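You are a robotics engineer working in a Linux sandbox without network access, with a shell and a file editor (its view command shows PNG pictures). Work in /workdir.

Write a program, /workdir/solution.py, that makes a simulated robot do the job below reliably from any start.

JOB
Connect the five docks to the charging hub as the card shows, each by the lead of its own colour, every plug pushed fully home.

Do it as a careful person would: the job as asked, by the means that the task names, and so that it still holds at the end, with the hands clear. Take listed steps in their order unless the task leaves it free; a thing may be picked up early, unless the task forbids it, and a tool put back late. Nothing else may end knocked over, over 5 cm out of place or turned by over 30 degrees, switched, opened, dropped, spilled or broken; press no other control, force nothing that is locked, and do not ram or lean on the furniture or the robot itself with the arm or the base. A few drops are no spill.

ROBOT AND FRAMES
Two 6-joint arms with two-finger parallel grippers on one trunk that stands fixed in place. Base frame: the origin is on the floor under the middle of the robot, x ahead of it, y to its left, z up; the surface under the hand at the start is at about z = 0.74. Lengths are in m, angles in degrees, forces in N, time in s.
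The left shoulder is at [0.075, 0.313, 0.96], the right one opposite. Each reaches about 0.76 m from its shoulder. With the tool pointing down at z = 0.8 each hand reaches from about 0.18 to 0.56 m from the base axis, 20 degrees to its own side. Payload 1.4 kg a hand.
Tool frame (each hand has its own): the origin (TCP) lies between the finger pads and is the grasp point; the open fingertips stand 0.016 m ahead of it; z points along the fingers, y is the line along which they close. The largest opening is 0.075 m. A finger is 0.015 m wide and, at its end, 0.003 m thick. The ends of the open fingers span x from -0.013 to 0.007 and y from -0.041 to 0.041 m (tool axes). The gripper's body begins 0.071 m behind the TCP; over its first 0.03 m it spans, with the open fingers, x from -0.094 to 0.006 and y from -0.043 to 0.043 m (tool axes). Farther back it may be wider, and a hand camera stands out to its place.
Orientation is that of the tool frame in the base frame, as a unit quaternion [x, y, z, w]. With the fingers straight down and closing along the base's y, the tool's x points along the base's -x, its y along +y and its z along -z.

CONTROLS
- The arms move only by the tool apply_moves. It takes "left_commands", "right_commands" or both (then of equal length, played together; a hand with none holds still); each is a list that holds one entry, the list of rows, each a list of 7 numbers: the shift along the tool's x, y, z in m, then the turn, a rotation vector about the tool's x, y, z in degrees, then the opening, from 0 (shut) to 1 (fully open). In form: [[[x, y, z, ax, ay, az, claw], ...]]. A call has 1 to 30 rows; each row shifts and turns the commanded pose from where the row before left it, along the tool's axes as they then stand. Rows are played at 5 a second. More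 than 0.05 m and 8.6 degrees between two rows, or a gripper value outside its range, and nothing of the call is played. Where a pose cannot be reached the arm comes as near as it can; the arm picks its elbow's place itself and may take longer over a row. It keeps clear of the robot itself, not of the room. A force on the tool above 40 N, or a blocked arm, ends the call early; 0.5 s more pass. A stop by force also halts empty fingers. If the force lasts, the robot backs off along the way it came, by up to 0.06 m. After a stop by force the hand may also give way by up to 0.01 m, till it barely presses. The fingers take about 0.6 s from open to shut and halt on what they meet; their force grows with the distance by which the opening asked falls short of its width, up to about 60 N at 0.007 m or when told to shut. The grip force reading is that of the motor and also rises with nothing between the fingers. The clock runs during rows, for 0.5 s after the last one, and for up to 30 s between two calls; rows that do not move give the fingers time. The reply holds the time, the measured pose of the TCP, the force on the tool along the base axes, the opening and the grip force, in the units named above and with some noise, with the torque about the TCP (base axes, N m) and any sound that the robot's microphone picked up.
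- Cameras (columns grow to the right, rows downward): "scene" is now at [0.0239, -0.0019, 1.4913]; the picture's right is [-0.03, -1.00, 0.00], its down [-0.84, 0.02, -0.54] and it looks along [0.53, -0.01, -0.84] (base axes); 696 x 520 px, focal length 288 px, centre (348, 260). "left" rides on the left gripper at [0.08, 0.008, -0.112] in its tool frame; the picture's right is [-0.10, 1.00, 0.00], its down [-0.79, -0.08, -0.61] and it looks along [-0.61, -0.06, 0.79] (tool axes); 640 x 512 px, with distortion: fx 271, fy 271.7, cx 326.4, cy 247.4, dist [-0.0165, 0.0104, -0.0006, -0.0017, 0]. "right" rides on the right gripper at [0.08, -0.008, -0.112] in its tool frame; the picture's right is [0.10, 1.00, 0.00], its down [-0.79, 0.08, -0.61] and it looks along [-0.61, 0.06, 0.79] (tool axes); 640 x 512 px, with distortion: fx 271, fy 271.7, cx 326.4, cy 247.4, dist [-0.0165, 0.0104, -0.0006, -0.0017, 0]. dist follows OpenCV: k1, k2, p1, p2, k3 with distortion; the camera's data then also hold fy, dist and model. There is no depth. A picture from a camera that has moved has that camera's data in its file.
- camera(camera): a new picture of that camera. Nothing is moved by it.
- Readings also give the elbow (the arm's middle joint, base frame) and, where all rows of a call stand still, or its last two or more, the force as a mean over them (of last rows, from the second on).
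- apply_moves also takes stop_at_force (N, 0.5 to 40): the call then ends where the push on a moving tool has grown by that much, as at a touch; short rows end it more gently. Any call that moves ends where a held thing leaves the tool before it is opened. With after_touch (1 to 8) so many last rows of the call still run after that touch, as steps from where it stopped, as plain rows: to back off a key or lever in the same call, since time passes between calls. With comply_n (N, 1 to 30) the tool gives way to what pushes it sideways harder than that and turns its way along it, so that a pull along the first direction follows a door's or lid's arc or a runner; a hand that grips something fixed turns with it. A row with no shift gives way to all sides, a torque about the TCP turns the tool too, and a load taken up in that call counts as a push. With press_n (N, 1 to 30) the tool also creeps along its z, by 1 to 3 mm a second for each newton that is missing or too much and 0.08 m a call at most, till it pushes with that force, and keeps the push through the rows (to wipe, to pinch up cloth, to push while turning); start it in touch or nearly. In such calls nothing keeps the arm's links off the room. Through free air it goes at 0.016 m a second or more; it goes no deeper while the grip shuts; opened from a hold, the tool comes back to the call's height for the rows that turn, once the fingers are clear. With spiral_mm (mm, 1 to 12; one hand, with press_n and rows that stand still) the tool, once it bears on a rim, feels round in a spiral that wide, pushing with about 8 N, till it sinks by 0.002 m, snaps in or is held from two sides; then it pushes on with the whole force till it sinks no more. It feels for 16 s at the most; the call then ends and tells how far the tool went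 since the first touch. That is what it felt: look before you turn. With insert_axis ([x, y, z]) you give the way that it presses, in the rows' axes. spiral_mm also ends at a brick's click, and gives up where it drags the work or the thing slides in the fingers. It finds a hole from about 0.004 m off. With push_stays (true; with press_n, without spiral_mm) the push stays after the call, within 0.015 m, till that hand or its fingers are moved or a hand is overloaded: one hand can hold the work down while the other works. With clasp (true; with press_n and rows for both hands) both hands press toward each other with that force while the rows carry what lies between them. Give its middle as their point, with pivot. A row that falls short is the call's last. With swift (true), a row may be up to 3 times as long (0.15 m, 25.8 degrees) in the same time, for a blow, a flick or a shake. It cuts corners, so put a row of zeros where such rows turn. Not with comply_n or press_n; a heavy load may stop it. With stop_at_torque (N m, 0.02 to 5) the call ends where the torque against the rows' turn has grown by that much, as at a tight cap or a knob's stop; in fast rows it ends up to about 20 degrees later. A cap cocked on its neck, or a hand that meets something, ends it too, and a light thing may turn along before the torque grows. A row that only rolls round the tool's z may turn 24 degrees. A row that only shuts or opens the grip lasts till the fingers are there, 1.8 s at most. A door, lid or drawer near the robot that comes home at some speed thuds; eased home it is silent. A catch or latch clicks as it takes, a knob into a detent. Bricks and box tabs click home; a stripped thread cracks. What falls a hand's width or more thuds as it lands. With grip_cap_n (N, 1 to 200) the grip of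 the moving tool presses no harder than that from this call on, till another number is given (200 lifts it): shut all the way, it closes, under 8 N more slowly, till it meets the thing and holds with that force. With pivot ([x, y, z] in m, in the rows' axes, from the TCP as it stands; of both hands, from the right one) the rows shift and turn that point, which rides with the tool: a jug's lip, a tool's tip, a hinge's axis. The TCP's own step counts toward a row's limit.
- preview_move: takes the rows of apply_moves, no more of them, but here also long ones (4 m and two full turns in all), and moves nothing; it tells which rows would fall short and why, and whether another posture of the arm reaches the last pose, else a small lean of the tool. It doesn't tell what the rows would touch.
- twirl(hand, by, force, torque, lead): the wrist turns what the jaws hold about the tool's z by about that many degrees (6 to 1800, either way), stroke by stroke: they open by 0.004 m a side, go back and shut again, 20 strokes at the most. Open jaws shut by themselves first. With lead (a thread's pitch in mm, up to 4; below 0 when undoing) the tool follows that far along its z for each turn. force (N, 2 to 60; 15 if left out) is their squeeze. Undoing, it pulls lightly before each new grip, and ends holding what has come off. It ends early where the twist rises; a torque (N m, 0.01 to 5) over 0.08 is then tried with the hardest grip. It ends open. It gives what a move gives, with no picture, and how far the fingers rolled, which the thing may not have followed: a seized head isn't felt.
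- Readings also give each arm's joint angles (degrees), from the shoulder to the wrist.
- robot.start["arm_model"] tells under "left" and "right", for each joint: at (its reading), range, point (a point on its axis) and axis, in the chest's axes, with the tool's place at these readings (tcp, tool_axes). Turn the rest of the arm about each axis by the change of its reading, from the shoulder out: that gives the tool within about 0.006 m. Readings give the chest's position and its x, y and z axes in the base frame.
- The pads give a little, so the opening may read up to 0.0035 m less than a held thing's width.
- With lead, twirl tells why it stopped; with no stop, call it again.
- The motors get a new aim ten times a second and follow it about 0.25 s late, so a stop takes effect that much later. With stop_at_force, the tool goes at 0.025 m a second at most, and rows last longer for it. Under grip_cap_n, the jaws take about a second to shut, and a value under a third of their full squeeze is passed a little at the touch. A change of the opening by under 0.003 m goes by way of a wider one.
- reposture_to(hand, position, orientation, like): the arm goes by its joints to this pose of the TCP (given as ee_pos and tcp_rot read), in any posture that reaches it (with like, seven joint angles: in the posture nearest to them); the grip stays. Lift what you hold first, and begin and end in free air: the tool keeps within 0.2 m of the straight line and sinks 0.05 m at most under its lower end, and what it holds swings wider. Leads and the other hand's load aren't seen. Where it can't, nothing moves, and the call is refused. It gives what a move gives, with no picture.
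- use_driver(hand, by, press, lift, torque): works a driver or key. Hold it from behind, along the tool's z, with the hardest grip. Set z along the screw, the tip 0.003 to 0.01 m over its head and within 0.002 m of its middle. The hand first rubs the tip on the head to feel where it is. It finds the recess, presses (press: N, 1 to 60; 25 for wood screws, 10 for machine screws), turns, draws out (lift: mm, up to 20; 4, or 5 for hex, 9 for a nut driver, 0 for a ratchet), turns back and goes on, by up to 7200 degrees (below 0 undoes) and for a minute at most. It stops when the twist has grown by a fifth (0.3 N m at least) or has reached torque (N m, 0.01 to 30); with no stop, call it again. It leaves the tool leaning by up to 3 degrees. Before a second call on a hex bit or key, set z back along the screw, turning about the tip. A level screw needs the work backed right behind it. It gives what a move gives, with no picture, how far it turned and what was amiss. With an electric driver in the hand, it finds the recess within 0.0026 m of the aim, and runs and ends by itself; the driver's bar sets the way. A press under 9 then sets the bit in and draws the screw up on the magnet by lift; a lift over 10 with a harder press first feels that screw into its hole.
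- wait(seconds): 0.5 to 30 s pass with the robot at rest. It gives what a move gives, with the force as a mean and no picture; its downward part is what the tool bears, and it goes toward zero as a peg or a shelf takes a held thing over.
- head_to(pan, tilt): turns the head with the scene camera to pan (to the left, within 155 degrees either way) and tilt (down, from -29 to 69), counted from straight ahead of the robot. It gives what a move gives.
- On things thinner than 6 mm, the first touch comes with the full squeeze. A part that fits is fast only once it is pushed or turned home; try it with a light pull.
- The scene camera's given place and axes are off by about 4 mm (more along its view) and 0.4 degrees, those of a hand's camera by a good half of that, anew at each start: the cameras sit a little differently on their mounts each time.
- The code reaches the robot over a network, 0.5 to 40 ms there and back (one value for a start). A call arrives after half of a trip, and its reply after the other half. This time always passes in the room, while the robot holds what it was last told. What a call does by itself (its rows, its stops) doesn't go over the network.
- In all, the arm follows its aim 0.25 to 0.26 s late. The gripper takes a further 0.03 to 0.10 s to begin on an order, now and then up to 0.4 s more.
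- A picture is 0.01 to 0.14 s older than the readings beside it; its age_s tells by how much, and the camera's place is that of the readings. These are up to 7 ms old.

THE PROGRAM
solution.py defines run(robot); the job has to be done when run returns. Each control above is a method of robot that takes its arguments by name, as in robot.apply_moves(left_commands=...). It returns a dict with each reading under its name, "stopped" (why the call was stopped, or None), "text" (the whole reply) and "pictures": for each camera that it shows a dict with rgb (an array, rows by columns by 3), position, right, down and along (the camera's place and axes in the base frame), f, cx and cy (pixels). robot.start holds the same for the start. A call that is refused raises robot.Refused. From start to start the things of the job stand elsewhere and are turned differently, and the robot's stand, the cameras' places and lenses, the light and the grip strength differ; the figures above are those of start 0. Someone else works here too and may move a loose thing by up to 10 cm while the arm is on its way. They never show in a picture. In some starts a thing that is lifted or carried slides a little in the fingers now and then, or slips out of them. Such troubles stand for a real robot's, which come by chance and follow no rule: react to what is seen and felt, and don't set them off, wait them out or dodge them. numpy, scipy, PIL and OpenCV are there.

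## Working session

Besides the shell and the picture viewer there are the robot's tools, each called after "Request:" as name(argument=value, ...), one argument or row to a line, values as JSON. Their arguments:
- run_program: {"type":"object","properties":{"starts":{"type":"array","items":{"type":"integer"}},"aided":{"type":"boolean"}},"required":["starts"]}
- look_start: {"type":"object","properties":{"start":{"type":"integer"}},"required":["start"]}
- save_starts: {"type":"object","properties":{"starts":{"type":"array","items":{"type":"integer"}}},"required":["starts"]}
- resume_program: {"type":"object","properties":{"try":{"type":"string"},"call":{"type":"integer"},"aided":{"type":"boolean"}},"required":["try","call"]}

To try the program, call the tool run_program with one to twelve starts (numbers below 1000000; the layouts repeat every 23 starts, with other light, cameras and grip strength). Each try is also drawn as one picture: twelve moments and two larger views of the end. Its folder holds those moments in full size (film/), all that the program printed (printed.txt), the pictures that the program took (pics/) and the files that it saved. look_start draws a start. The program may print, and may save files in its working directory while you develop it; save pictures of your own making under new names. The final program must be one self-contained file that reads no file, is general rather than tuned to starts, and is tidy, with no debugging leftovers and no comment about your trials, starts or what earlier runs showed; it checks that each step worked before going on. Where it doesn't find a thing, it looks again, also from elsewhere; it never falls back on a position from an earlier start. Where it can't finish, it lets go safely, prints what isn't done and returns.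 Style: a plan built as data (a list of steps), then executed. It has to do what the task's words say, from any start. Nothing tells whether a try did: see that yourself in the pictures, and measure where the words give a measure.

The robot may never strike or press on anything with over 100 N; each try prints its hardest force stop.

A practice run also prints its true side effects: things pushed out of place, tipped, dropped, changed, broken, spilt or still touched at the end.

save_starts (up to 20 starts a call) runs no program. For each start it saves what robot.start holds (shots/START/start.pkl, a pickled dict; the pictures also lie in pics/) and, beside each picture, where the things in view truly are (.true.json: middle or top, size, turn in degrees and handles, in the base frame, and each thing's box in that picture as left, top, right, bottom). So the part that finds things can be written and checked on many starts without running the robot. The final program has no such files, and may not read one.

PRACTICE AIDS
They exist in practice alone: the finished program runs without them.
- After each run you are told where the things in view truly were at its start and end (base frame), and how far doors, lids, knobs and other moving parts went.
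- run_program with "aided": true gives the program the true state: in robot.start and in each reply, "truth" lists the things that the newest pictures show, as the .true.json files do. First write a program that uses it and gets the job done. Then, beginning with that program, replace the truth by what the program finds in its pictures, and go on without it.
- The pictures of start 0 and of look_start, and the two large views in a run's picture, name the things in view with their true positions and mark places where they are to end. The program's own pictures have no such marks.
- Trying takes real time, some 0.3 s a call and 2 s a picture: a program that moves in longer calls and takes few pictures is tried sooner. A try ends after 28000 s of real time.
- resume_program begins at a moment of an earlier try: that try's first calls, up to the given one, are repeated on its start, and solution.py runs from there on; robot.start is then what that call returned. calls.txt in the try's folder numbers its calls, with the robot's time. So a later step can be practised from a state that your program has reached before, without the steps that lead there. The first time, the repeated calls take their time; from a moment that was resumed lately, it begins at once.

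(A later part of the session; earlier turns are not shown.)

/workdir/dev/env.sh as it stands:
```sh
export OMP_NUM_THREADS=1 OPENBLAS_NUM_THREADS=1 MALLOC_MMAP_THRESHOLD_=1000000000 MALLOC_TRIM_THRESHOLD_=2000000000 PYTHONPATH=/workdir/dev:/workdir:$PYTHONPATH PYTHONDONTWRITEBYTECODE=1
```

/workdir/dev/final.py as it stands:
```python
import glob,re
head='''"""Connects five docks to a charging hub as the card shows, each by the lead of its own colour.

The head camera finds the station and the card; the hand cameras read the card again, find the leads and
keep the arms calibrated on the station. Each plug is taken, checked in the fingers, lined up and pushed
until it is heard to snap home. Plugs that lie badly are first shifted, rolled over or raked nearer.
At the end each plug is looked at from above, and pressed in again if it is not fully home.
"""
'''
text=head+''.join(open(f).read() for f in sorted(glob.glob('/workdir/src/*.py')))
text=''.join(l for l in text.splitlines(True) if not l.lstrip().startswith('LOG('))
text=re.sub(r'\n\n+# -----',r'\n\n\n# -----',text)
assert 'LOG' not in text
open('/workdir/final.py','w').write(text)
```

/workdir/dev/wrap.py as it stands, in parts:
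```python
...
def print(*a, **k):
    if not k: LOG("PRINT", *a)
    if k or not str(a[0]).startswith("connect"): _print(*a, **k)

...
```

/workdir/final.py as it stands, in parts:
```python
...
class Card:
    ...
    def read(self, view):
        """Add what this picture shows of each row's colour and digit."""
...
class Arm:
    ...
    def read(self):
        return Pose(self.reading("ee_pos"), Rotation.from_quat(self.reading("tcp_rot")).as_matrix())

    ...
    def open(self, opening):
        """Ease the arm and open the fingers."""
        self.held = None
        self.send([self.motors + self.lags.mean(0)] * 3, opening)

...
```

Request:
run_program(
  starts=[255,256,257,258,259,260,261,262,263,264,265,266],
)

```text
start 255: the program ran to its end; ended at 648 s after 330 calls; force stops 0; side effects: none; picture: runs/037_start255/film.png
truly, at the start (base frame, m): blue charging lead middle [0.551, 0.352, 0.742]; blue hub plug middle [0.506, 0.249, 0.746], turned 178.0 degrees; blue dock plug middle [0.59, 0.248, 0.746], turned 178.0 degrees; red charging lead middle [0.754, 0.26, 0.742]; red hub plug middle [0.704, 0.16, 0.746], turned 176.0 degrees; yellow charging lead middle [0.415, 0.387, 0.742]; yellow hub plug middle [0.385, 0.279, 0.746], turned -174.0 degrees; yellow dock plug middle [0.468, 0.289, 0.746], turned -174.0 degrees; green charging lead middle [0.461, -0.502, 0.742]; green hub plug middle [0.385, -0.418, 0.746], turned 20.0 degrees; green dock plug middle [0.464, -0.39, 0.746], turned 20.0 degrees; orange charging lead middle [0.662, -0.578, 0.742]; orange hub plug middle [0.583, -0.498, 0.746], turned 23.0 degrees; orange dock plug middle [0.661, -0.467, 0.746], turned 23.0 degrees; cordless flashlight middle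 [0.609, -0.262, 0.854], turned -90.0 degrees; cordless milk whisk middle [0.609, 0.022, 0.872], turned -90.0 degrees
truly, at the end (base frame, m): blue charging lead middle [0.43, 0.03, 0.748]; blue hub plug middle [0.52, -0.088, 0.77], turned -90.0 degrees; blue dock plug middle [0.519, 0.182, 0.77], turned -90.0 degrees; red charging lead middle [0.42, 0.051, 0.751]; red hub plug middle [0.52, -0.057, 0.77], turned -88.0 degrees; red dock plug middle [0.519, 0.102, 0.77], turned -90.0 degrees; yellow charging lead middle [0.422, -0.074, 0.749]; yellow hub plug middle [0.52, -0.152, 0.77], turned -91.0 degrees; yellow dock plug middle [0.521, 0.022, 0.77], turned -90.0 degrees; green charging lead middle [0.416, -0.261, 0.748]; green hub plug middle [0.52, -0.184, 0.77], turned -89.0 degrees; green dock plug middle [0.521, -0.342, 0.77], turned -90.0 degrees; orange charging lead middle [0.418, -0.206, 0.75]; orange hub plug middle [0.52, -0.12, 0.77], turned -89.0 degrees; orange dock plug middle [0.519, -0.262, 0.77], turned -90.0 degrees; cordless wine opener middle [0.609, -0.342, 0.875], turned -90.0 degrees
10 of 10 plugs were seen fully home.

start 256: the program ran to its end; ended at 508 s after 275 calls; force stops 0; side effects: none; picture: runs/037_start256/film.png
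truly, at the start (base frame, m): blue charging lead middle [0.515, 0.425, 0.742]; blue hub plug middle [0.448, 0.335, 0.746], turned 165.0 degrees; blue dock plug middle [0.53, 0.315, 0.746], turned 165.0 degrees; red charging lead middle [0.664, 0.389, 0.742]; red hub plug middle [0.593, 0.302, 0.746], turned 163.0 degrees; yellow charging lead middle [0.346, 0.42, 0.742]; yellow hub plug middle [0.308, 0.314, 0.746], turned -178.0 degrees; yellow dock plug middle [0.392, 0.317, 0.746], turned -178.0 degrees; green charging lead middle [0.332, -0.489, 0.742]; green hub plug middle [0.333, -0.377, 0.746], turned -23.0 degrees; green dock plug middle [0.411, -0.409, 0.746], turned -23.0 degrees; orange charging lead middle [0.536, -0.497, 0.742]; orange hub plug middle [0.549, -0.386, 0.746], turned -29.0 degrees; orange dock plug middle [0.622, -0.427, 0.746], turned -29.0 degrees; cordless pepper mill middle [0.559, 0.152, 0.862], turned -90.0 degrees; cordless milk whisk middle [0.559, 0.072, 0.872], turned -90.0 degrees
truly, at the end (base frame, m): blue charging lead middle [0.376, 0.093, 0.75]; blue hub plug middle [0.47, -0.038, 0.77], turned -90.0 degrees; blue dock plug middle [0.469, 0.232, 0.77], turned -90.0 degrees; red charging lead middle [0.367, 0.113, 0.752]; red hub plug middle [0.47, -0.006, 0.77], turned -91.0 degrees; red dock plug middle [0.469, 0.152, 0.77], turned -90.0 degrees; yellow charging lead middle [0.366, -0.018, 0.748]; yellow hub plug middle [0.47, -0.102, 0.77], turned -91.0 degrees; yellow dock plug middle [0.471, 0.072, 0.77], turned -90.0 degrees; green charging lead middle [0.371, -0.208, 0.749]; green hub plug middle [0.47, -0.134, 0.77], turned -89.0 degrees; green dock plug middle [0.471, -0.292, 0.77], turned -91.0 degrees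; orange charging lead middle [0.371, -0.173, 0.75]; orange hub plug middle [0.47, -0.07, 0.77], turned -90.0 degrees; orange dock plug middle [0.469, -0.212, 0.77], turned -89.0 degrees; cordless wine opener middle [0.559, -0.292, 0.875], turned -90.0 degrees
10 of 10 plugs were seen fully home.

start 257: the program ran to its end; ended at 865 s after 472 calls; force stops 1, the hardest at 40 N; side effects: none; picture: runs/037_start257/film.png
truly, at the start (base frame, m): blue charging lead middle [0.401, 0.316, 0.746]; blue hub plug middle [0.333, 0.194, 0.746], turned -158.0 degrees; blue dock plug middle [0.41, 0.227, 0.746], turned -158.0 degrees; red charging lead middle [0.72, 0.4, 0.742]; red hub plug middle [0.695, 0.291, 0.746], turned -171.0 degrees; red dock plug middle [0.778, 0.306, 0.746], turned -171.0 degrees; yellow charging lead middle [0.392, 0.361, 0.742]; yellow hub plug middle [0.367, 0.252, 0.746], turned -171.0 degrees; yellow dock plug middle [0.45, 0.265, 0.746], turned -171.0 degrees; green charging lead middle [0.421, -0.483, 0.742]; green hub plug middle [0.361, -0.388, 0.746], turned 10.0 degrees; green dock plug middle [0.444, -0.373, 0.746], turned 10.0 degrees; orange charging lead middle [0.579, -0.509, 0.742]; orange hub plug middle [0.549, -0.401, 0.746], turned -6.0 degrees; orange dock plug middle [0.633, -0.411, 0.746], turned -6.0 degrees; cordless wine opener middle [0.559, -0.292, 0.875], turned -90.0 degrees
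truly, at the end (base frame, m): blue charging lead middle [0.377, 0.144, 0.75]; blue hub plug middle [0.47, -0.038, 0.77], turned -90.0 degrees; blue dock plug middle [0.469, 0.232, 0.77], turned -90.0 degrees; red charging lead middle [0.362, 0.094, 0.749]; red hub plug middle [0.47, -0.006, 0.77], turned -90.0 degrees; red dock plug middle [0.469, 0.152, 0.77], turned -90.0 degrees; yellow charging lead middle [0.374, 0.014, 0.752]; yellow hub plug middle [0.47, -0.102, 0.77], turned -90.0 degrees; yellow dock plug middle [0.471, 0.072, 0.77], turned -90.0 degrees; green charging lead middle [0.375, -0.197, 0.748]; green hub plug middle [0.47, -0.134, 0.77], turned -89.0 degrees; green dock plug middle [0.471, -0.292, 0.77], turned -90.0 degrees; orange charging lead middle [0.37, -0.163, 0.751]; orange hub plug middle [0.47, -0.07, 0.77], turned -90.0 degrees; orange dock plug middle [0.469, -0.212, 0.77], turned -90.0 degrees; cordless wine opener middle [0.559, -0.292, 0.875], turned -90.0 degrees
10 of 10 plugs were seen fully home.

start 258: the program ran to its end; ended at 536 s after 278 calls; force stops 0; side effects: none; picture: runs/037_start258/film.png
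truly, at the start (base frame, m): blue charging lead middle [0.514, 0.452, 0.742]; blue hub plug middle [0.449, 0.361, 0.746], turned 166.0 degrees; blue dock plug middle [0.53, 0.342, 0.746], turned 166.0 degrees; red charging lead middle [0.747, 0.365, 0.742]; red hub plug middle [0.697, 0.264, 0.746], turned 176.0 degrees; red dock plug middle [0.781, 0.26, 0.746], turned 176.0 degrees; yellow charging lead middle [0.382, 0.26, 0.742]; yellow hub plug middle [0.32, 0.167, 0.746], turned 168.0 degrees; yellow dock plug middle [0.402, 0.149, 0.746], turned 168.0 degrees; green charging lead middle [0.477, -0.457, 0.742]; green hub plug middle [0.386, -0.386, 0.746], turned 31.0 degrees; green dock plug middle [0.461, -0.347, 0.746], turned 31.0 degrees; orange charging lead middle [0.558, -0.528, 0.744]; orange hub plug middle [0.552, -0.417, 0.746], turned -10.0 degrees; orange dock plug middle [0.628, -0.449, 0.746], turned -26.0 degrees; cordless wine opener middle [0.559, -0.292, 0.875], turned -90.0 degrees
truly, at the end (base frame, m): blue charging lead middle [0.369, 0.095, 0.751]; blue hub plug middle [0.47, -0.038, 0.77], turned -90.0 degrees; blue dock plug middle [0.469, 0.232, 0.77], turned -90.0 degrees; red charging lead middle [0.366, 0.105, 0.751]; red hub plug middle [0.47, -0.006, 0.77], turned -90.0 degrees; red dock plug middle [0.469, 0.152, 0.77], turned -90.0 degrees; yellow charging lead middle [0.365, -0.016, 0.748]; yellow hub plug middle [0.47, -0.102, 0.77], turned -90.0 degrees; yellow dock plug middle [0.471, 0.072, 0.77], turned -90.0 degrees; green charging lead middle [0.362, -0.221, 0.749]; green hub plug middle [0.47, -0.134, 0.77], turned -90.0 degrees; green dock plug middle [0.471, -0.292, 0.77], turned -90.0 degrees; orange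 charging lead middle [0.371, -0.164, 0.749]; orange hub plug middle [0.47, -0.07, 0.77], turned -90.0 degrees; orange dock plug middle [0.469, -0.212, 0.77], turned -90.0 degrees; cordless wine opener middle [0.559, -0.292, 0.875], turned -90.0 degrees
10 of 10 plugs were seen fully home.

start 259: the program ran to its end; ended at 494 s after 263 calls; force stops 0; side effects: none; picture: runs/037_start259/film.png
truly, at the start (base frame, m): blue charging lead middle [0.478, 0.449, 0.742]; blue hub plug middle [0.441, 0.343, 0.746], turned -177.0 degrees; blue dock plug middle [0.525, 0.348, 0.746], turned -177.0 degrees; red charging lead middle [0.613, 0.453, 0.742]; red hub plug middle [0.594, 0.343, 0.746], turned -168.0 degrees; red dock plug middle [0.676, 0.362, 0.746], turned -168.0 degrees; yellow charging lead middle [0.35, 0.382, 0.742]; yellow hub plug middle [0.328, 0.272, 0.746], turned -169.0 degrees; yellow dock plug middle [0.41, 0.288, 0.746], turned -169.0 degrees; green charging lead middle [0.345, -0.403, 0.742]; green hub plug middle [0.357, -0.292, 0.746], turned -28.0 degrees; green dock plug middle [0.431, -0.331, 0.746], turned -28.0 degrees; orange charging lead middle [0.452, -0.502, 0.742]; orange hub plug middle [0.448, -0.39, 0.746], turned -20.0 degrees; orange dock plug middle [0.527, -0.419, 0.746], turned -20.0 degrees; cordless pepper mill middle [0.559, 0.152, 0.862], turned -90.0 degrees
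truly, at the end (base frame, m): blue charging lead middle [0.373, 0.095, 0.75]; blue hub plug middle [0.47, -0.038, 0.77], turned -90.0 degrees; blue dock plug middle [0.469, 0.232, 0.77], turned -89.0 degrees; red charging lead middle [0.368, 0.096, 0.751]; red hub plug middle [0.47, -0.006, 0.77], turned -90.0 degrees; red dock plug middle [0.469, 0.152, 0.77], turned -90.0 degrees; yellow charging lead middle [0.366, -0.02, 0.748]; yellow hub plug middle [0.47, -0.102, 0.77], turned -90.0 degrees; yellow dock plug middle [0.471, 0.072, 0.77], turned -90.0 degrees; green charging lead middle [0.37, -0.207, 0.748]; green hub plug middle [0.47, -0.135, 0.77], turned -88.0 degrees; green dock plug middle [0.471, -0.292, 0.77], turned -90.0 degrees; orange charging lead middle [0.369, -0.157, 0.751]; orange hub plug middle [0.47, -0.071, 0.77], turned -88.0 degrees; orange dock plug middle [0.469, -0.212, 0.77], turned -90.0 degrees; cordless salt mill middle [0.559, 0.232, 0.862], turned -90.0 degrees
10 of 10 plugs were seen fully home.

start 260: the program ran to its end; ended at 501 s after 269 calls; force stops 0; side effects: none; picture: runs/037_start260/film.png
truly, at the start (base frame, m): blue charging lead middle [0.429, 0.458, 0.742]; blue hub plug middle [0.447, 0.347, 0.746], turned -149.0 degrees; blue dock plug middle [0.518, 0.391, 0.746], turned -149.0 degrees; red charging lead middle [0.616, 0.41, 0.742]; red hub plug middle [0.56, 0.313, 0.746], turned 172.0 degrees; red dock plug middle [0.643, 0.303, 0.746], turned 172.0 degrees; yellow charging lead middle [0.327, 0.327, 0.742]; yellow hub plug middle [0.313, 0.215, 0.746], turned -165.0 degrees; yellow dock plug middle [0.394, 0.237, 0.746], turned -165.0 degrees; green charging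 lead middle [0.412, -0.435, 0.743]; green hub plug middle [0.343, -0.315, 0.746], turned 24.0 degrees; green dock plug middle [0.42, -0.281, 0.746], turned 24.0 degrees; orange charging lead middle [0.511, -0.494, 0.742]; orange hub plug middle [0.461, -0.393, 0.746], turned 4.0 degrees; orange dock plug middle [0.545, -0.388, 0.746], turned 5.0 degrees; cordless flashlight middle [0.559, -0.212, 0.854], turned -90.0 degrees
truly, at the end (base frame, m): blue charging lead middle [0.373, 0.095, 0.751]; blue hub plug middle [0.47, -0.038, 0.77], turned -91.0 degrees; blue dock plug middle [0.469, 0.232, 0.77], turned -88.0 degrees; red charging lead middle [0.369, 0.091, 0.751]; red hub plug middle [0.47, -0.006, 0.77], turned -90.0 degrees; red dock plug middle [0.469, 0.152, 0.77], turned -90.0 degrees; yellow charging lead middle [0.367, -0.021, 0.748]; yellow hub plug middle [0.47, -0.102, 0.77], turned -90.0 degrees; yellow dock plug middle [0.471, 0.072, 0.77], turned -90.0 degrees; green charging lead middle [0.32, -0.218, 0.741]; green hub plug middle [0.47, -0.134, 0.77], turned -89.0 degrees; green dock plug middle [0.471, -0.292, 0.77], turned -90.0 degrees; orange charging lead middle [0.364, -0.14, 0.75]; orange hub plug middle [0.47, -0.07, 0.77], turned -90.0 degrees; orange dock plug middle [0.469, -0.212, 0.77], turned -90.0 degrees; cordless wine opener middle [0.559, -0.292, 0.875], turned -90.0 degrees
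10 of 10 plugs were seen fully home.

start 261: the program ran to its end; ended at 556 s after 301 calls; force stops 0; side effects: none; picture: runs/037_start261/film.png
truly, at the start (base frame, m): blue charging lead middle [0.353, 0.318, 0.742]; blue hub plug middle [0.334, 0.207, 0.746], turned -168.0 degrees; blue dock plug middle [0.415, 0.226, 0.746], turned -168.0 degrees; red charging lead middle [0.675, 0.437, 0.742]; red hub plug middle [0.647, 0.328, 0.746], turned -172.0 degrees; red dock plug middle [0.73, 0.341, 0.746], turned -172.0 degrees; yellow charging lead middle [0.426, 0.414, 0.743]; yellow hub plug middle [0.385, 0.309, 0.746], turned -180.0 degrees; yellow dock plug middle [0.469, 0.31, 0.746], turned -179.0 degrees; green charging lead middle [0.361, -0.44, 0.742]; green hub plug middle [0.353, -0.328, 0.746], turned -18.0 degrees; green dock plug middle [0.433, -0.353, 0.746], turned -18.0 degrees; orange charging lead middle [0.684, -0.364, 0.742]; orange hub plug middle [0.673, -0.252, 0.746], turned -16.0 degrees; orange dock plug middle [0.753, -0.277, 0.746], turned -16.0 degrees; cordless flashlight middle [0.559, -0.212, 0.854], turned -90.0 degrees
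truly, at the end (base frame, m): blue charging lead middle [0.381, 0.088, 0.748]; blue hub plug middle [0.47, -0.037, 0.77], turned -92.0 degrees; blue dock plug middle [0.469, 0.232, 0.77], turned -89.0 degrees; red charging lead middle [0.37, 0.116, 0.75]; red hub plug middle [0.47, -0.006, 0.77], turned -92.0 degrees; red dock plug middle [0.469, 0.152, 0.77], turned -90.0 degrees; yellow charging lead middle [0.364, -0.009, 0.753]; yellow hub plug middle [0.47, -0.102, 0.77], turned -91.0 degrees; yellow dock plug middle [0.471, 0.072, 0.77], turned -90.0 degrees; green charging lead middle [0.373, -0.196, 0.749]; green hub plug middle [0.47, -0.134, 0.77], turned -89.0 degrees; green dock plug middle [0.471, -0.292, 0.77], turned -90.0 degrees; orange charging lead middle [0.366, -0.172, 0.751]; orange hub plug middle [0.47, -0.07, 0.77], turned -90.0 degrees; orange dock plug middle [0.469, -0.212, 0.77], turned -91.0 degrees; cordless wine opener middle [0.559, -0.292, 0.875], turned -90.0 degrees
10 of 10 plugs were seen fully home.

start 262: the program ran to its end; ended at 515 s after 289 calls; force stops 0; side effects: none; picture: runs/037_start262/film.png
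truly, at the start (base frame, m): blue charging lead middle [0.494, 0.364, 0.742]; blue hub plug middle [0.447, 0.262, 0.746], turned 178.0 degrees; blue dock plug middle [0.531, 0.259, 0.746], turned 178.0 degrees; red charging lead middle [0.621, 0.401, 0.742]; red hub plug middle [0.613, 0.289, 0.746], turned -162.0 degrees; red dock plug middle [0.692, 0.316, 0.746], turned -162.0 degrees; yellow charging lead middle [0.379, 0.326, 0.742]; yellow hub plug middle [0.317, 0.233, 0.746], turned 168.0 degrees; yellow dock plug middle [0.399, 0.215, 0.746], turned 168.0 degrees; green charging lead middle [0.305, -0.433, 0.742]; green hub plug middle [0.337, -0.325, 0.746], turned -38.0 degrees; green dock plug middle [0.403, -0.377, 0.746], turned -38.0 degrees; orange charging lead middle [0.599, -0.55, 0.742]; orange hub plug middle [0.568, -0.442, 0.746], turned -6.0 degrees; orange dock plug middle [0.651, -0.451, 0.746], turned -6.0 degrees; cordless flashlight middle [0.559, -0.262, 0.854], turned -90.0 degrees
truly, at the end (base frame, m): blue charging lead middle [0.374, 0.045, 0.751]; blue hub plug middle [0.47, -0.088, 0.77], turned -91.0 degrees; blue dock plug middle [0.469, 0.182, 0.77], turned -90.0 degrees; red charging lead middle [0.368, 0.049, 0.751]; red hub plug middle [0.47, -0.056, 0.77], turned -91.0 degrees; red dock plug middle [0.469, 0.102, 0.77], turned -90.0 degrees; yellow charging lead middle [0.366, -0.07, 0.748]; yellow hub plug middle [0.47, -0.152, 0.77], turned -91.0 degrees; yellow dock plug middle [0.471, 0.022, 0.77], turned -90.0 degrees; green charging lead middle [0.375, -0.242, 0.748]; green hub plug middle [0.47, -0.184, 0.77], turned -90.0 degrees; green dock plug middle [0.471, -0.342, 0.77], turned -90.0 degrees; orange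 charging lead middle [0.37, -0.213, 0.751]; orange hub plug middle [0.47, -0.12, 0.77], turned -90.0 degrees; orange dock plug middle [0.469, -0.262, 0.77], turned -90.0 degrees; cordless wine opener middle [0.559, -0.342, 0.875], turned -90.0 degrees
10 of 10 plugs were seen fully home.

start 263: the program ran to its end; ended at 696 s after 390 calls; force stops 0; side effects: none; picture: runs/037_start263/film.png
truly, at the start (base frame, m): blue charging lead middle [0.434, 0.321, 0.744]; blue hub plug middle [0.363, 0.21, 0.746], turned -174.0 degrees; blue dock plug middle [0.446, 0.22, 0.746], turned -174.0 degrees; red charging lead middle [0.699, 0.454, 0.742]; red hub plug middle [0.642, 0.357, 0.746], turned 172.0 degrees; red dock plug middle [0.726, 0.346, 0.746], turned 172.0 degrees; yellow charging lead middle [0.38, 0.403, 0.742]; yellow hub plug middle [0.357, 0.293, 0.746], turned -170.0 degrees; yellow dock plug middle [0.44, 0.308, 0.746], turned -170.0 degrees; green charging lead middle [0.483, -0.504, 0.742]; green hub plug middle [0.39, -0.441, 0.746], turned 34.0 degrees; green dock plug middle [0.46, -0.394, 0.746], turned 34.0 degrees; orange charging lead middle [0.601, -0.487, 0.742]; orange hub plug middle [0.522, -0.408, 0.746], turned 23.0 degrees; orange dock plug middle [0.599, -0.376, 0.746], turned 23.0 degrees; cordless flashlight middle [0.559, -0.212, 0.854], turned -90.0 degrees
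truly, at the end (base frame, m): blue charging lead middle [0.382, 0.119, 0.748]; blue hub plug middle [0.47, -0.038, 0.77], turned -90.0 degrees; blue dock plug middle [0.469, 0.232, 0.77], turned -90.0 degrees; red charging lead middle [0.365, 0.108, 0.749]; red hub plug middle [0.47, -0.006, 0.77], turned -90.0 degrees; red dock plug middle [0.469, 0.152, 0.77], turned -90.0 degrees; yellow charging lead middle [0.379, -0.012, 0.754]; yellow hub plug middle [0.47, -0.102, 0.77], turned -90.0 degrees; yellow dock plug middle [0.471, 0.072, 0.77], turned -90.0 degrees; green charging lead middle [0.371, -0.208, 0.749]; green hub plug middle [0.47, -0.134, 0.77], turned -89.0 degrees; green dock plug middle [0.471, -0.292, 0.77], turned -90.0 degrees; orange charging lead middle [0.37, -0.171, 0.75]; orange hub plug middle [0.47, -0.07, 0.77], turned -88.0 degrees; orange dock plug middle [0.469, -0.212, 0.77], turned -89.0 degrees; cordless wine opener middle [0.559, -0.292, 0.875], turned -90.0 degrees
10 of 10 plugs were seen fully home.

start 264: the program ran to its end; ended at 479 s after 253 calls; force stops 0; side effects: none; picture: runs/037_start264/film.png
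truly, at the start (base frame, m): blue charging lead middle [0.408, 0.335, 0.742]; blue hub plug middle [0.371, 0.229, 0.746], turned -178.0 degrees; blue dock plug middle [0.455, 0.234, 0.746], turned -178.0 degrees; red charging lead middle [0.634, 0.368, 0.742]; red hub plug middle [0.593, 0.264, 0.746], turned -179.0 degrees; red dock plug middle [0.677, 0.266, 0.746], turned -179.0 degrees; yellow charging lead middle [0.332, 0.317, 0.734]; yellow hub plug middle [0.325, 0.189, 0.746], turned 178.0 degrees; yellow dock plug middle [0.409, 0.186, 0.746], turned 178.0 degrees; green charging lead middle [0.436, -0.395, 0.742]; green hub plug middle [0.341, -0.335, 0.746], turned 36.0 degrees; green dock plug middle [0.409, -0.285, 0.746], turned 36.0 degrees; orange charging lead middle [0.558, -0.578, 0.742]; orange hub plug middle [0.511, -0.476, 0.746], turned 3.0 degrees; orange dock plug middle [0.595, -0.473, 0.746], turned 3.0 degrees; cordless flashlight middle [0.559, -0.262, 0.854], turned -90.0 degrees
truly, at the end (base frame, m): blue charging lead middle [0.369, 0.037, 0.749]; blue hub plug middle [0.47, -0.088, 0.77], turned -91.0 degrees; blue dock plug middle [0.469, 0.182, 0.77], turned -90.0 degrees; red charging lead middle [0.368, 0.048, 0.751]; red hub plug middle [0.47, -0.056, 0.77], turned -91.0 degrees; red dock plug middle [0.469, 0.102, 0.77], turned -90.0 degrees; yellow charging lead middle [0.341, -0.123, 0.75]; yellow hub plug middle [0.47, -0.152, 0.77], turned -90.0 degrees; yellow dock plug middle [0.471, 0.022, 0.77], turned -90.0 degrees; green charging lead middle [0.371, -0.264, 0.75]; green hub plug middle [0.47, -0.184, 0.77], turned -89.0 degrees; green dock plug middle [0.471, -0.342, 0.77], turned -89.0 degrees; orange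 charging lead middle [0.371, -0.224, 0.752]; orange hub plug middle [0.47, -0.12, 0.77], turned -90.0 degrees; orange dock plug middle [0.469, -0.262, 0.77], turned -90.0 degrees; cordless wine opener middle [0.559, -0.342, 0.875], turned -90.0 degrees
10 of 10 plugs were seen fully home.

start 265: the program ran to its end; ended at 464 s after 249 calls; force stops 0; side effects: none; picture: runs/037_start265/film.png
truly, at the start (base frame, m): blue charging lead middle [0.505, 0.371, 0.743]; blue hub plug middle [0.454, 0.272, 0.746], turned 174.0 degrees; blue dock plug middle [0.538, 0.265, 0.746], turned 176.0 degrees; red charging lead middle [0.552, 0.376, 0.742]; red hub plug middle [0.5, 0.277, 0.746], turned 174.0 degrees; red dock plug middle [0.583, 0.27, 0.746], turned 174.0 degrees; yellow charging lead middle [0.361, 0.286, 0.742]; yellow hub plug middle [0.345, 0.175, 0.746], turned -166.0 degrees; yellow dock plug middle [0.427, 0.195, 0.746], turned -166.0 degrees; green charging lead middle [0.377, -0.509, 0.742]; green hub plug middle [0.372, -0.397, 0.746], turned -20.0 degrees; green dock plug middle [0.451, -0.425, 0.746], turned -20.0 degrees; orange charging lead middle [0.587, -0.533, 0.742]; orange hub plug middle [0.553, -0.426, 0.746], turned -4.0 degrees; orange dock plug middle [0.636, -0.433, 0.746], turned -4.0 degrees; cordless flashlight middle [0.559, -0.262, 0.854], turned -90.0 degrees
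truly, at the end (base frame, m): blue charging lead middle [0.382, 0.053, 0.75]; blue hub plug middle [0.47, -0.088, 0.77], turned -91.0 degrees; blue dock plug middle [0.469, 0.182, 0.77], turned -90.0 degrees; red charging lead middle [0.368, 0.04, 0.75]; red hub plug middle [0.47, -0.056, 0.77], turned -90.0 degrees; red dock plug middle [0.469, 0.102, 0.77], turned -89.0 degrees; yellow charging lead middle [0.366, -0.07, 0.748]; yellow hub plug middle [0.47, -0.152, 0.77], turned -90.0 degrees; yellow dock plug middle [0.471, 0.022, 0.77], turned -90.0 degrees; green charging lead middle [0.38, -0.238, 0.748]; green hub plug middle [0.47, -0.184, 0.77], turned -89.0 degrees; green dock plug middle [0.471, -0.342, 0.77], turned -90.0 degrees; orange charging lead middle [0.36, -0.236, 0.753]; orange hub plug middle [0.47, -0.12, 0.77], turned -90.0 degrees; orange dock plug middle [0.469, -0.262, 0.77], turned -90.0 degrees; cordless wine opener middle [0.559, -0.342, 0.875], turned -90.0 degrees
10 of 10 plugs were seen fully home.

start 266: the program ran to its end; ended at 513 s after 275 calls; force stops 0; side effects: none; picture: runs/037_start266/film.png
truly, at the start (base frame, m): blue charging lead middle [0.426, 0.315, 0.744]; blue hub plug middle [0.367, 0.195, 0.746], turned -169.0 degrees; blue dock plug middle [0.45, 0.213, 0.746], turned -169.0 degrees; red charging lead middle [0.687, 0.376, 0.742]; red hub plug middle [0.608, 0.296, 0.746], turned 158.0 degrees; red dock plug middle [0.686, 0.265, 0.746], turned 158.0 degrees; yellow charging lead middle [0.403, 0.42, 0.742]; yellow hub plug middle [0.332, 0.333, 0.746], turned 163.0 degrees; yellow dock plug middle [0.412, 0.308, 0.746], turned 163.0 degrees; green charging lead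 middle [0.365, -0.436, 0.742]; green hub plug middle [0.343, -0.326, 0.746], turned -11.0 degrees; green dock plug middle [0.425, -0.341, 0.746], turned -11.0 degrees; orange charging lead middle [0.542, -0.48, 0.742]; orange hub plug middle [0.508, -0.373, 0.746], turned -4.0 degrees; orange dock plug middle [0.592, -0.381, 0.746], turned -4.0 degrees; cordless salt mill middle [0.559, 0.232, 0.862], turned -90.0 degrees
truly, at the end (base frame, m): blue charging lead middle [0.371, 0.125, 0.749]; blue hub plug middle [0.47, -0.038, 0.77], turned -90.0 degrees; blue dock plug middle [0.469, 0.232, 0.77], turned -90.0 degrees; red charging lead middle [0.376, 0.126, 0.751]; red hub plug middle [0.47, -0.006, 0.77], turned -90.0 degrees; red dock plug middle [0.469, 0.152, 0.77], turned -90.0 degrees; yellow charging lead middle [0.351, 0.016, 0.75]; yellow hub plug middle [0.47, -0.102, 0.77], turned -92.0 degrees; yellow dock plug middle [0.471, 0.072, 0.77], turned -90.0 degrees; green charging lead middle [0.371, -0.209, 0.748]; green hub plug middle [0.47, -0.134, 0.77], turned -89.0 degrees; green dock plug middle [0.471, -0.292, 0.77], turned -90.0 degrees; orange charging lead middle [0.371, -0.164, 0.751]; orange hub plug middle [0.47, -0.07, 0.77], turned -90.0 degrees; orange dock plug middle [0.469, -0.212, 0.77], turned -90.0 degrees; cordless wine opener middle [0.559, -0.292, 0.875], turned -90.0 degrees
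10 of 10 plugs were seen fully home.
```

```bash
cd /workdir; for s in 255 256 257 258 259 260 261 262 263 264 265 266; do echo == $s; grep -E "PRESS|PRINT|pop|thud|!!|EMPTY|shed|HOLD.*(rake|shift|hoist)" runs/037_start$s/log.txt | grep -v "10 of 10" | cut -c1-135; done; grep -h chroma runs/037_*/log.txt | awk '{print $NF}' | sort -n | head -8 | tr '\n' ' '
```

```text
== 255
[23 51] HOLD yellow hub shift left cost 3.0 [-0.1465  0.4176  0.0184] tilt 30 heading -84 [-0.0794  0.1344  0.0194]
[97 187] shed [1. 1. 1.]
[110 216] HOLD blue dock rake left cost 5.0 [-0.026   0.3198  0.0115] tilt 44 heading 78 [-0.1291  0.4045  0.0115]
[138 269] HOLD red hub rake left cost 5.0 [0.1906 0.4169 0.0166] tilt 42 heading -0 [-0.1023  0.5239  0.0173]
[182 350] HOLD red dock rake left cost 5.4 [0.0368 0.3787 0.0115] tilt 44 heading 86 [-0.1366  0.4403  0.0115]
[247 474] HOLD orange hub shift right cost 3.4 [ 0.0516 -0.371   0.0184] tilt 20 heading -68 [-0.07   -0.1133  0.0194]
[313 598] PRESS red hub gap 16.8 [-1.6 -0.6 -1.4]
== 256
[47 86] shed [1. 1. 1.]
[112 203] PRINT connect blue dock: it sits badly in the fingers
== 257
[93 163] HOLD yellow dock rake right cost 6.0 [-0.1781  0.3163  0.0173] tilt 32 heading 102 [-0.1246  0.0061  0.0173]
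[107 197]     heard: pop
[125 223] EMPTY ('blue', 'dock')
[134 244] PRINT connect red hub: the fingers missed it
[152 280] HOLD red hub rake left cost 4.3 [0.2025 0.4875 0.0173] tilt 32 heading 11 [-0.1124  0.487   0.0173]
[313 563] HOLD blue dock rake left cost 6.4 [-0.0305  0.1848  0.0115] tilt 44 heading -117 [-0.0905  0.1636  0.0115]
[324 590] HOLD blue dock rake left cost 5.5 [-0.0565  0.1735  0.0173] tilt 32 heading -65 [-0.1002  0.4137  0.0173]
[327 601]     heard: pop, pop
[330 606] EMPTY ('blue', 'hub')
[330 606] EMPTY ('red', 'dock')
[403 741]    !! apply_moves stopped in row 1 (left hand): the force on the tool passed its limit a []
[407 746]    !! apply_moves stopped in row 10 (left hand): the held thing left the tool; the comma []
[407 746] PRINT connect blue hub: the left arm stopped short: stopped in row 10 (left hand): the held thing left the tool; the commande
[455 817] PRESS red hub gap 17.2 [-0.1  1.1  0.4]
== 258
[98 186] HOLD red hub rake left cost 4.7 [0.2296 0.4752 0.0115] tilt 44 heading -81 [-0.0855  0.4736  0.0115]
[127 245] HOLD red dock rake left cost 4.9 [0.0945 0.4038 0.0173] tilt 32 heading 4 [-0.0905  0.4037  0.0173]
[157 304] HOLD green hub shift right cost 2.9 [-0.0991 -0.3063  0.0184] tilt 20 heading -59 [-0.07   -0.1633  0.0194]
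[190 363] HOLD green dock rake right cost 3.8 [ 0.0292 -0.3234  0.0173] tilt 32 heading 23 [-0.1128 -0.4413  0.0173]
== 259
[50 95] shed [1. 1. 1.]
== 260
[99 190] shed [1. 1. 1.]
[189 353] PRINT connect green dock: it sits badly in the fingers
== 261
[197 361] HOLD orange hub rake right cost 4.8 [ 0.1638 -0.312   0.0173] tilt 32 heading 27 [-0.1324 -0.4187  0.0173]
[235 434] HOLD orange dock rake right cost 4.7 [ 0.0632 -0.3191  0.0174] tilt 20 heading -10 [-0.114  -0.381   0.0173]
[263 483] shed [0.8005 0.8023 1.    ]
== 262
[239 423] PRINT connect orange dock: the fingers missed it
== 263
[74 134] PRINT connect yellow hub: the fingers are 0.0 mm apart, which is not its width
[110 190] shed [1. 1. 1.]
[133 224] shed [1. 1. 1.]
[146 244] PRINT connect yellow hub: it did not go into its socket
[193 330] HOLD red hub rake left cost 3.8 [0.1816 0.4565 0.0173] tilt 32 heading 8 [0.0078 0.5193 0.0173]
[203 350] HOLD red hub shift left cost 3.3 [-0.019   0.4988  0.0184] tilt 20 heading 24 [-0.0655  0.4392  0.0194]
[233 409] HOLD red dock rake left cost 4.5 [0.0365 0.4217 0.0173] tilt 32 heading 6 [-0.1449  0.4222  0.0174]
[259 462] HOLD green hub shift right cost 3.0 [-0.0956 -0.3669  0.0184] tilt 20 heading -57 [-0.07   -0.1633  0.0194]
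== 264
== 265
== 266
[88 156] shed [1. 1. 1.]
[120 218] HOLD red hub rake left cost 3.7 [0.1534 0.3838 0.0173] tilt 32 heading -34 [0.0114 0.5021 0.0173]
[130 238] HOLD red hub shift left cost 3.4 [-0.0287  0.4851  0.0184] tilt 20 heading 9 [-0.0655  0.4392  0.0194]
0.07 0.23 0.37 0.39 0.40 0.41 0.42 0.42 
```

```bash
cd /workdir; . dev/env.sh; python dev/final.py; awk 'length>120' final.py; wc -l final.py; python - <<'E'
import ast,re,collections
s=open('/workdir/final.py').read(); t=ast.parse(s)
words=collections.Counter(re.findall(r'[A-Za-z_]\w*',s))
for n in ast.walk(t):
    if isinstance(n,(ast.FunctionDef,ast.ClassDef)) and words[n.name]<2 and not n.name.startswith('__'): print('unused def',n.name)
    if isinstance(n,ast.FunctionDef):
        st={x.id for x in ast.walk(n) if isinstance(x,ast.Name) and isinstance(x.ctx,ast.Store)}|{a.arg for a in n.args.args}; ld={x.id for x in ast.walk(n) if isinstance(x,ast.Name) and isinstance(x.ctx,ast.Load)}
        u=st-ld-{'_','self'}
        if u: print('unused in',n.name,u)
for n in t.body:
    if isinstance(n,ast.Assign):
        for x in ast.walk(n.targets[0]):
            if isinstance(x,ast.Name) and words[x.id]<2: print('unused const',x.id)
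    if isinstance(n,(ast.Import,ast.ImportFrom)):
        for a in n.names:
            if words[a.asname or a.name]<2: print('unused import',a.name)
attrs=collections.Counter((x.attr,type(x.ctx).__name__) for x in ast.walk(t) if isinstance(x,ast.Attribute))
print([a for (a,c) in attrs if c=='Store' and (a,'Load') not in attrs])
E
grep -nE "open\(|pickle|truth|print\(" final.py; grep -nE "^\s*#" final.py | cut -c1-150; sed -n 1,16p final.py
```

```text
2042 final.py
unused in dock_overlap {'score'}
unused in to_rake {'cost'}
[]
1241:    def open(self, opening):
1603:                print(f"{action.__name__} {' '.join(map(str, arguments))}: {setback}")
1620:                print(f"Not done: the {colour} {kind} plug is not connected.")
1622:                print(f"Not sure: the {colour} {kind} plug is in its socket, but was not seen fully home.")
1623:        print(f"{len(self.seen_home)} of {len(COLOURS) * len(PLUG_SIZE)} plugs were seen fully home.")
1861:        arm.open(plug.size[1] + 0.008)
1913:        arm.open(opening)
20:# Hue, its half-width and the saturation of each colour.
24:# The charging station in its own frame: the origin is at the foot of the hub's front face,
25:# x leads into the sockets, y to the left.
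37:# Length, width and height of the plugs' bodies, and how far their metal tongues stand out.
43:# Strokes (mm) of the printed digits and of the sockets' rims.
62:# ---------------------------------------------------------------- geometry
204:        # In the square posture all axes are those of the base, and the whole arm lies in one plane.
230:        # In the arm's plane, as complex numbers.
242:# ---------------------------------------------------------------- pictures
295:        # Where the red is overexposed, warm colours read too yellow.
383:# ---------------------------------------------------------------- the charging station
529:# ---------------------------------------------------------------- the card
600:# ---------------------------------------------------------------- plugs and cables
603:# The least share of a plug's colour that shows just ahead of it when it is home.
901:# ---------------------------------------------------------------- arms
903:# Friction leaves a joint behind its aim by PLAY, and by DRAG for each N m that it carries.
908:# Beyond the station's front the hand stays above what the calibration gives, by this slope.
912:# Below this angle the elbow may go over and lock on the wrong side.
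915:# The plate that the arms stand on, as a box in the base frame.
918:# Spheres (x, y, z, radius) in the tool's frame that cover the gripper's body, its motor and the camera.
923:# Points along the outer edges of a finger when the gripper is shut.
997:    # Readings and what they mean
1081:    # Moving
1255:    # Looking
1329:# ---------------------------------------------------------------- choosing a grip
1331:# The purpose is to "insert" the plug, to "shift" it or to "rake" it nearer by its cable; the last two stop at
1332:# the pose end. A plug that hangs over the table's edge is to be got back with a "hoist" of its lead.
1337:# The hand's turn from the line to its shoulder, its tilt and its roll; rolled, it reaches farthest.
1340:# Where a plug is easy to take: before the station and on either side of it.
1485:        # Behind a seated plug its cable hangs in the air, and a tongue may get under it.
1517:            # Once it is straight, the cable runs round the fingers as round a pulley.
1564:# ---------------------------------------------------------------- the job
1566:# From where each hand looks over the table: its place and tilt, and the middle of what it sees well.
1570:# Sideways and upward offsets for successive tries at a socket.
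1572:# The course of a push: the depth that the tongue's tip is aimed at, and the share of the force.
1577:# How a plug may have moved in the fingers: the first guess along it and upward, the doubt of those two
1578:# and of its pitch, and by how much that guess has to fit better than the others.
1581:# The course of a hoist: x, how far inward of the side lane, the height and the hand's tilt.
1638:    # Getting to know the scene
1691:    # Getting hold of a plug
1736:                # The search has found it where it was, so it is only hidden from here.
1782:    # Plugging in
1798:        # The plug leads the way, so that its cable trails straight behind it, and turns only near the socket.
1802:        # A cable that lies across another lead is lifted off it first, or it would drag that one along.
1806:        # There it waits where the camera does not see it against its own colour.
1810:        # An arm that reaches across drifts sideways as it pushes; the aim allows for that.
1849:                # The catch takes a little before the end of the way, so the plug gets one more press.
1864:    # Moving a plug that cannot be taken straight to its socket
1948:    # Making sure
2031:    # A step is the number of tries it gets, an action and its arguments.
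"""Connects five docks to a charging hub as the card shows, each by the lead of its own colour.

The head camera finds the station and the card; the hand cameras read the card again, find the leads and
keep the arms calibrated on the station. Each plug is taken, checked in the fingers, lined up and pushed
until it is heard to snap home. Plugs that lie badly are first shifted, rolled over or raked nearer.
At the end each plug is looked at from above, and pressed in again if it is not fully home.
"""
from collections import namedtuple
from contextlib import suppress
from itertools import permutations, product

import numpy as np
import cv2
from scipy.sparse.csgraph import dijkstra
from scipy.spatial.transform import Rotation
```

```bash
cd /workdir; sed -n 40,182p src/a_geom.py; cat src/b_wcard.py
```

```text
    3: [[(-4.3, 3.5), (-3, 5.3), (-0.5, 5.8), (2, 5.2), (3, 3.2), (1.7, 1), (-1.1, 0.3), (2, -0.3), (3.4, -2.7),
         (2.2, -5), (-0.5, -5.7), (-3.1, -5), (-4.5, -3.2)]],
    4: [[(2.1, -5.5), (2.1, 5.7), (1.2, 5.7), (-4.4, -3), (4.6, -3)]],
    5: [[(3.1, 5.7), (-3.4, 5.7), (-3.9, 0.2), (-2.2, 1.2), (0.1, 1.5), (2.5, 0.5), (3.5, -2), (2.5, -4.7),
         (-0.2, -5.7), (-2.9, -5), (-4.2, -3.3)]],
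}
RIMS = {
    "wide": [[(-7, -3.2), (7, -3.2), (7, 3.2), (-7, 3.2), (-7, -3.2)]],
    "flat": [[(-5.2, -2.3), (5.2, -2.3), (5.2, 2.3), (-5.2, 2.3), (-5.2, -2.3)]],
    "round": [[(3.8 * np.cos(a), 3.8 * np.sin(a)) for a in np.linspace(0, 2 * np.pi, 33)]],
}

JOINTS = [0, 1, 3, 4, 5, 6]


# ---------------------------------------------------------------- geometry

def unit(v):
    return v / (np.linalg.norm(v, axis=-1, keepdims=True) + 1e-12)


def apply(matrix, vectors):
    vectors = np.asarray(vectors, float)
    return vectors @ matrix.T if matrix.ndim == 2 else (matrix @ vectors[..., None])[..., 0]


def rot(vector):
    """The matrix of a rotation vector, or of many."""
    vector = np.asarray(vector, float)
    return Rotation.from_rotvec(vector.reshape(-1, 3)).as_matrix().reshape(vector.shape + (3,))


def about(axis, angle):
    return rot(np.multiply.outer(angle, np.eye(3)[axis]))


def rotvec(matrix):
    return Rotation.from_matrix(matrix.reshape(-1, 3, 3)).as_rotvec().reshape(matrix.shape[:-1])


def wrap(angle):
    return (angle + np.pi) % (2 * np.pi) - np.pi


def combinations(*choices):
    """One flat array for each argument, together running through all combinations."""
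    return [grid.ravel() for grid in np.meshgrid(*choices, indexing="ij")]


def vectors(x, y, z):
    return np.stack(np.broadcast_arrays(x, y, z), -1).astype(float)


class Pose:
    """A place p and axes R (as columns), or many of them."""

    def __init__(self, p=(0, 0, 0), R=None):
        self.p = np.array(p, float)
        self.R = np.eye(3) if R is None else R

    def __mul__(self, other):
        return Pose(self(other.p), self.R @ other.R)

    def __call__(self, points):
        return apply(self.R, points) + self.p

    def __getitem__(self, index):
        return Pose(self.p[index], self.R[index])

    def inv(self):
        back = np.swapaxes(self.R, -1, -2)
        return Pose(-apply(back, self.p), back)

    def local(self, points):
        return apply(np.swapaxes(self.R, -1, -2), np.asarray(points) - self.p)

    def shifted(self, step):
        place = self.p + step
        return Pose(place, np.broadcast_to(self.R, place.shape + (3,)))

    def moved(self, twist):
        """Shifted by twist[:3] and turned about its own origin by twist[3:], along the outer axes."""
        return Pose(self.p + twist[..., :3], rot(twist[..., 3:]) @ self.R)

    def twist_to(self, other):
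        turn = rotvec(other.R @ np.swapaxes(self.R, -1, -2))
        return np.concatenate(np.broadcast_arrays(other.p - self.p, turn), -1)

    @property
    def yaw(self):
        return np.arctan2(self.R[..., 1, 0], self.R[..., 0, 0])


def hand_axes(heading, tilt):
    """Tool axes with the fingers down, leaning by tilt so that they point toward the heading."""
    return about(2, heading) @ about(1, -tilt) @ np.diag([-1.0, 1.0, -1.0])


def behind_box(eye, points, low, high):
    """Which points does the axis-parallel box hide from the eye?"""
    d = points - eye
    d = np.where(np.abs(d) < 1e-9, 1e-9, d)
    t1, t2 = (low - eye) / d, (high - eye) / d
    enter, leave = np.minimum(t1, t2).max(-1), np.maximum(t1, t2).min(-1)
    return (enter < leave) & (enter < 1) & (leave > 0)


def box_outline(size, rounding, eye, spacing):
    """Points, outward normals and tangents along the outline of a rounded box, in its own frame."""
    half = np.asarray(size) / 2 - rounding
    points, normals, tangents = [], [], []
    for a in range(3):
        b, c = (a + 1) % 3, (a + 2) % 3
        for sb, sc in ((-1, -1), (-1, 1), (1, -1), (1, 1)):
            mid, normal = np.zeros(3), np.zeros(3)
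            mid[b], mid[c] = sb * half[b], sc * half[c]
            normal[b], normal[c] = mid[c] - eye[c], eye[b] - mid[b]
            normal = unit(normal) * np.sign(normal[b] * sb + normal[c] * sc)
            if normal[b] * sb < 0 or normal[c] * sc < 0:
                continue
            n = max(2, int(2 * half[a] / spacing))
            along = ((np.arange(n) + 0.5) / n * 2 - 1) * half[a]
            points.append(mid + rounding * normal + along[:, None] * np.eye(3)[a])
            normals.append(np.tile(normal, (n, 1)))
            tangents.append(np.tile(np.eye(3)[a], (n, 1)))
    if not points:
        return np.zeros((3, 0, 3))
    return np.vstack(points), np.vstack(normals), np.vstack(tangents)


def robust_fit(residuals, x, prior, noise, rounds=4):
    """Minimise outlier-proof pixel residuals plus x' prior x. Returns x and what the data tell of it."""
    info = np.zeros((len(x), len(x)))
    for _ in range(rounds):
        r = residuals(x)
        jac = np.array([(residuals(x + 1e-6 * e) - r) / 1e-6 for e in np.eye(len(x))]).T
        weight = 1 / (1 + (r / noise) ** 2) / (2 * noise) ** 2
        info = jac.T @ (jac * weight[:, None])
        x = x - np.linalg.solve(info + prior, jac.T @ (weight * r) + prior @ x)
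    return x, info


class Chain:


# ---------------------------------------------------------------- the card

class Card:
    """The card on its stand: five rows, each a coloured label joined by a line to a dark port label."""

    ROWS = 0.2213 - 0.0489 * np.arange(5)
    OUTLINE = vectors(0, *combinations(np.linspace(-0.212, 0.212, 5), np.linspace(0, 0.3, 4)))
    FIGURES = [draw_strokes([np.array(stroke) * [1.32, 1.44] for stroke in strokes], 3, (10, 13), 1.0)
               for strokes in DIGITS.values()]

    def __init__(self, view):
        rough = self.search(view, np.array([0.28, 0.03, 0]), 0.012, (15, 20, 6), 250)[0]
        self.place, self.match = self.settle(view, rough)
        self.colours = np.zeros((len(self.ROWS), len(COLOURS)))
        self.digits = np.zeros((len(self.ROWS), len(DIGITS)))

    @staticmethod
    def pose_at(place):
        return Pose(place * [1, 1, 0], about(2, place[..., 2]) @ about(1, np.radians(30)))

    def search(self, view, around, step, counts, probes):
        """The place (x, y, yaw) on a grid at which the labels match best, and how well."""
        across, height = (np.arange(probes) * 0.618034 % 1 - 0.5) * 0.408, np.linspace(0.003, 0.246, probes)
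        inside = np.minimum(np.minimum(0.0194 - np.abs(height[:, None] - self.ROWS).min(1), 0.193 - np.abs(across)),
                            np.abs(across + 0.0327) - 0.0447)
        paper = np.clip(-inside / step * 2, -1, 1)
        places = around + np.stack(combinations(*[np.arange(-n, n + 1) for n in counts]), -1) * step * [1, 1, 6]
        pale = cv2.GaussianBlur(view.image.min(2), (0, 0), 0.3 + 0.3 * step / view.pixel_size(around * [1, 1, 0]))
        scores = []
        for some in np.array_split(places, len(places) * probes // 10000):
            pose = self.pose_at(some)
            uv = view.project(vectors(0, across, height) @ np.swapaxes(pose.R, 1, 2) + pose.p[:, None])
            values, shown = sample(pale, uv).T, view.shows(uv).T
            values = (values - (values * shown).sum(0) / (shown.sum(0) + 1e-9)) * shown
            scores = np.r_[scores, unit(paper - paper.mean()) @ values / (np.linalg.norm(values, axis=0) + 1)]
        return places[scores.argmax()], scores.max()

    def settle(self, view, place):
        for step in (0.005, 0.002, 0.001):
            place, match = self.search(view, place, step, (3, 3, 3), 2000)
        return place, match

    def read(self, view):
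        """Add what this picture shows of each row's colour and digit."""
        pose = self.pose_at(self.settle(view, self.place)[0])
        down, right = np.mgrid[-21:22, -18:19] / 1000
        figures = [cv2.GaussianBlur(figure, (0, 0), 550 * view.pixel_size(pose.p)) for figure in self.FIGURES]
        for row, height in enumerate(self.ROWS):
            label = vectors(0, *combinations(np.linspace(0.02, 0.18, 17), height + np.r_[-0.014, 0.014]))
            uv = view.project(pose(label))
            self.colours[row] += [(sample(view.colour(name), uv) * view.shows(uv)).mean() for name in COLOURS]
            uv = view.project(pose(vectors(0, -0.1757 - right, height - down)))
            scores = np.array([cv2.matchTemplate(sample(view.image.min(2), uv), figure, cv2.TM_CCOEFF_NORMED)
                               for figure in figures])
            inner = scores[:, 2:-2, 2:-2].max()
            scores = scores.max((1, 2))
            if view.shows(uv).all() and inner == scores.max() > 0.86:
                self.digits[row] += np.maximum(scores - scores.max() + 0.2, 0)

    def ports(self, doubtful=0):
        """The port of each colour; None while more than that many rows are in doubt or clash with the others."""
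        choices = []
        for table in (self.colours, self.digits):
            rows, orders = np.arange(len(table)), np.array(list(permutations(range(len(table)))))
            order = orders[table[rows, orders].sum(1).argmax()]
            if (table[rows, order] < np.sort(table)[:, -2] + 0.04).sum() > doubtful:
                return None
            choices.append(order)
        return {list(COLOURS)[colour]: list(DIGITS)[digit] for colour, digit in zip(*choices)}
```

```bash
cd /workdir; cp final.py solution.py; cp final.py old/v21/final.py; md5sum solution.py
```

```text
50376a3bcb1eeb382ad46315ee83e41b  solution.py
```

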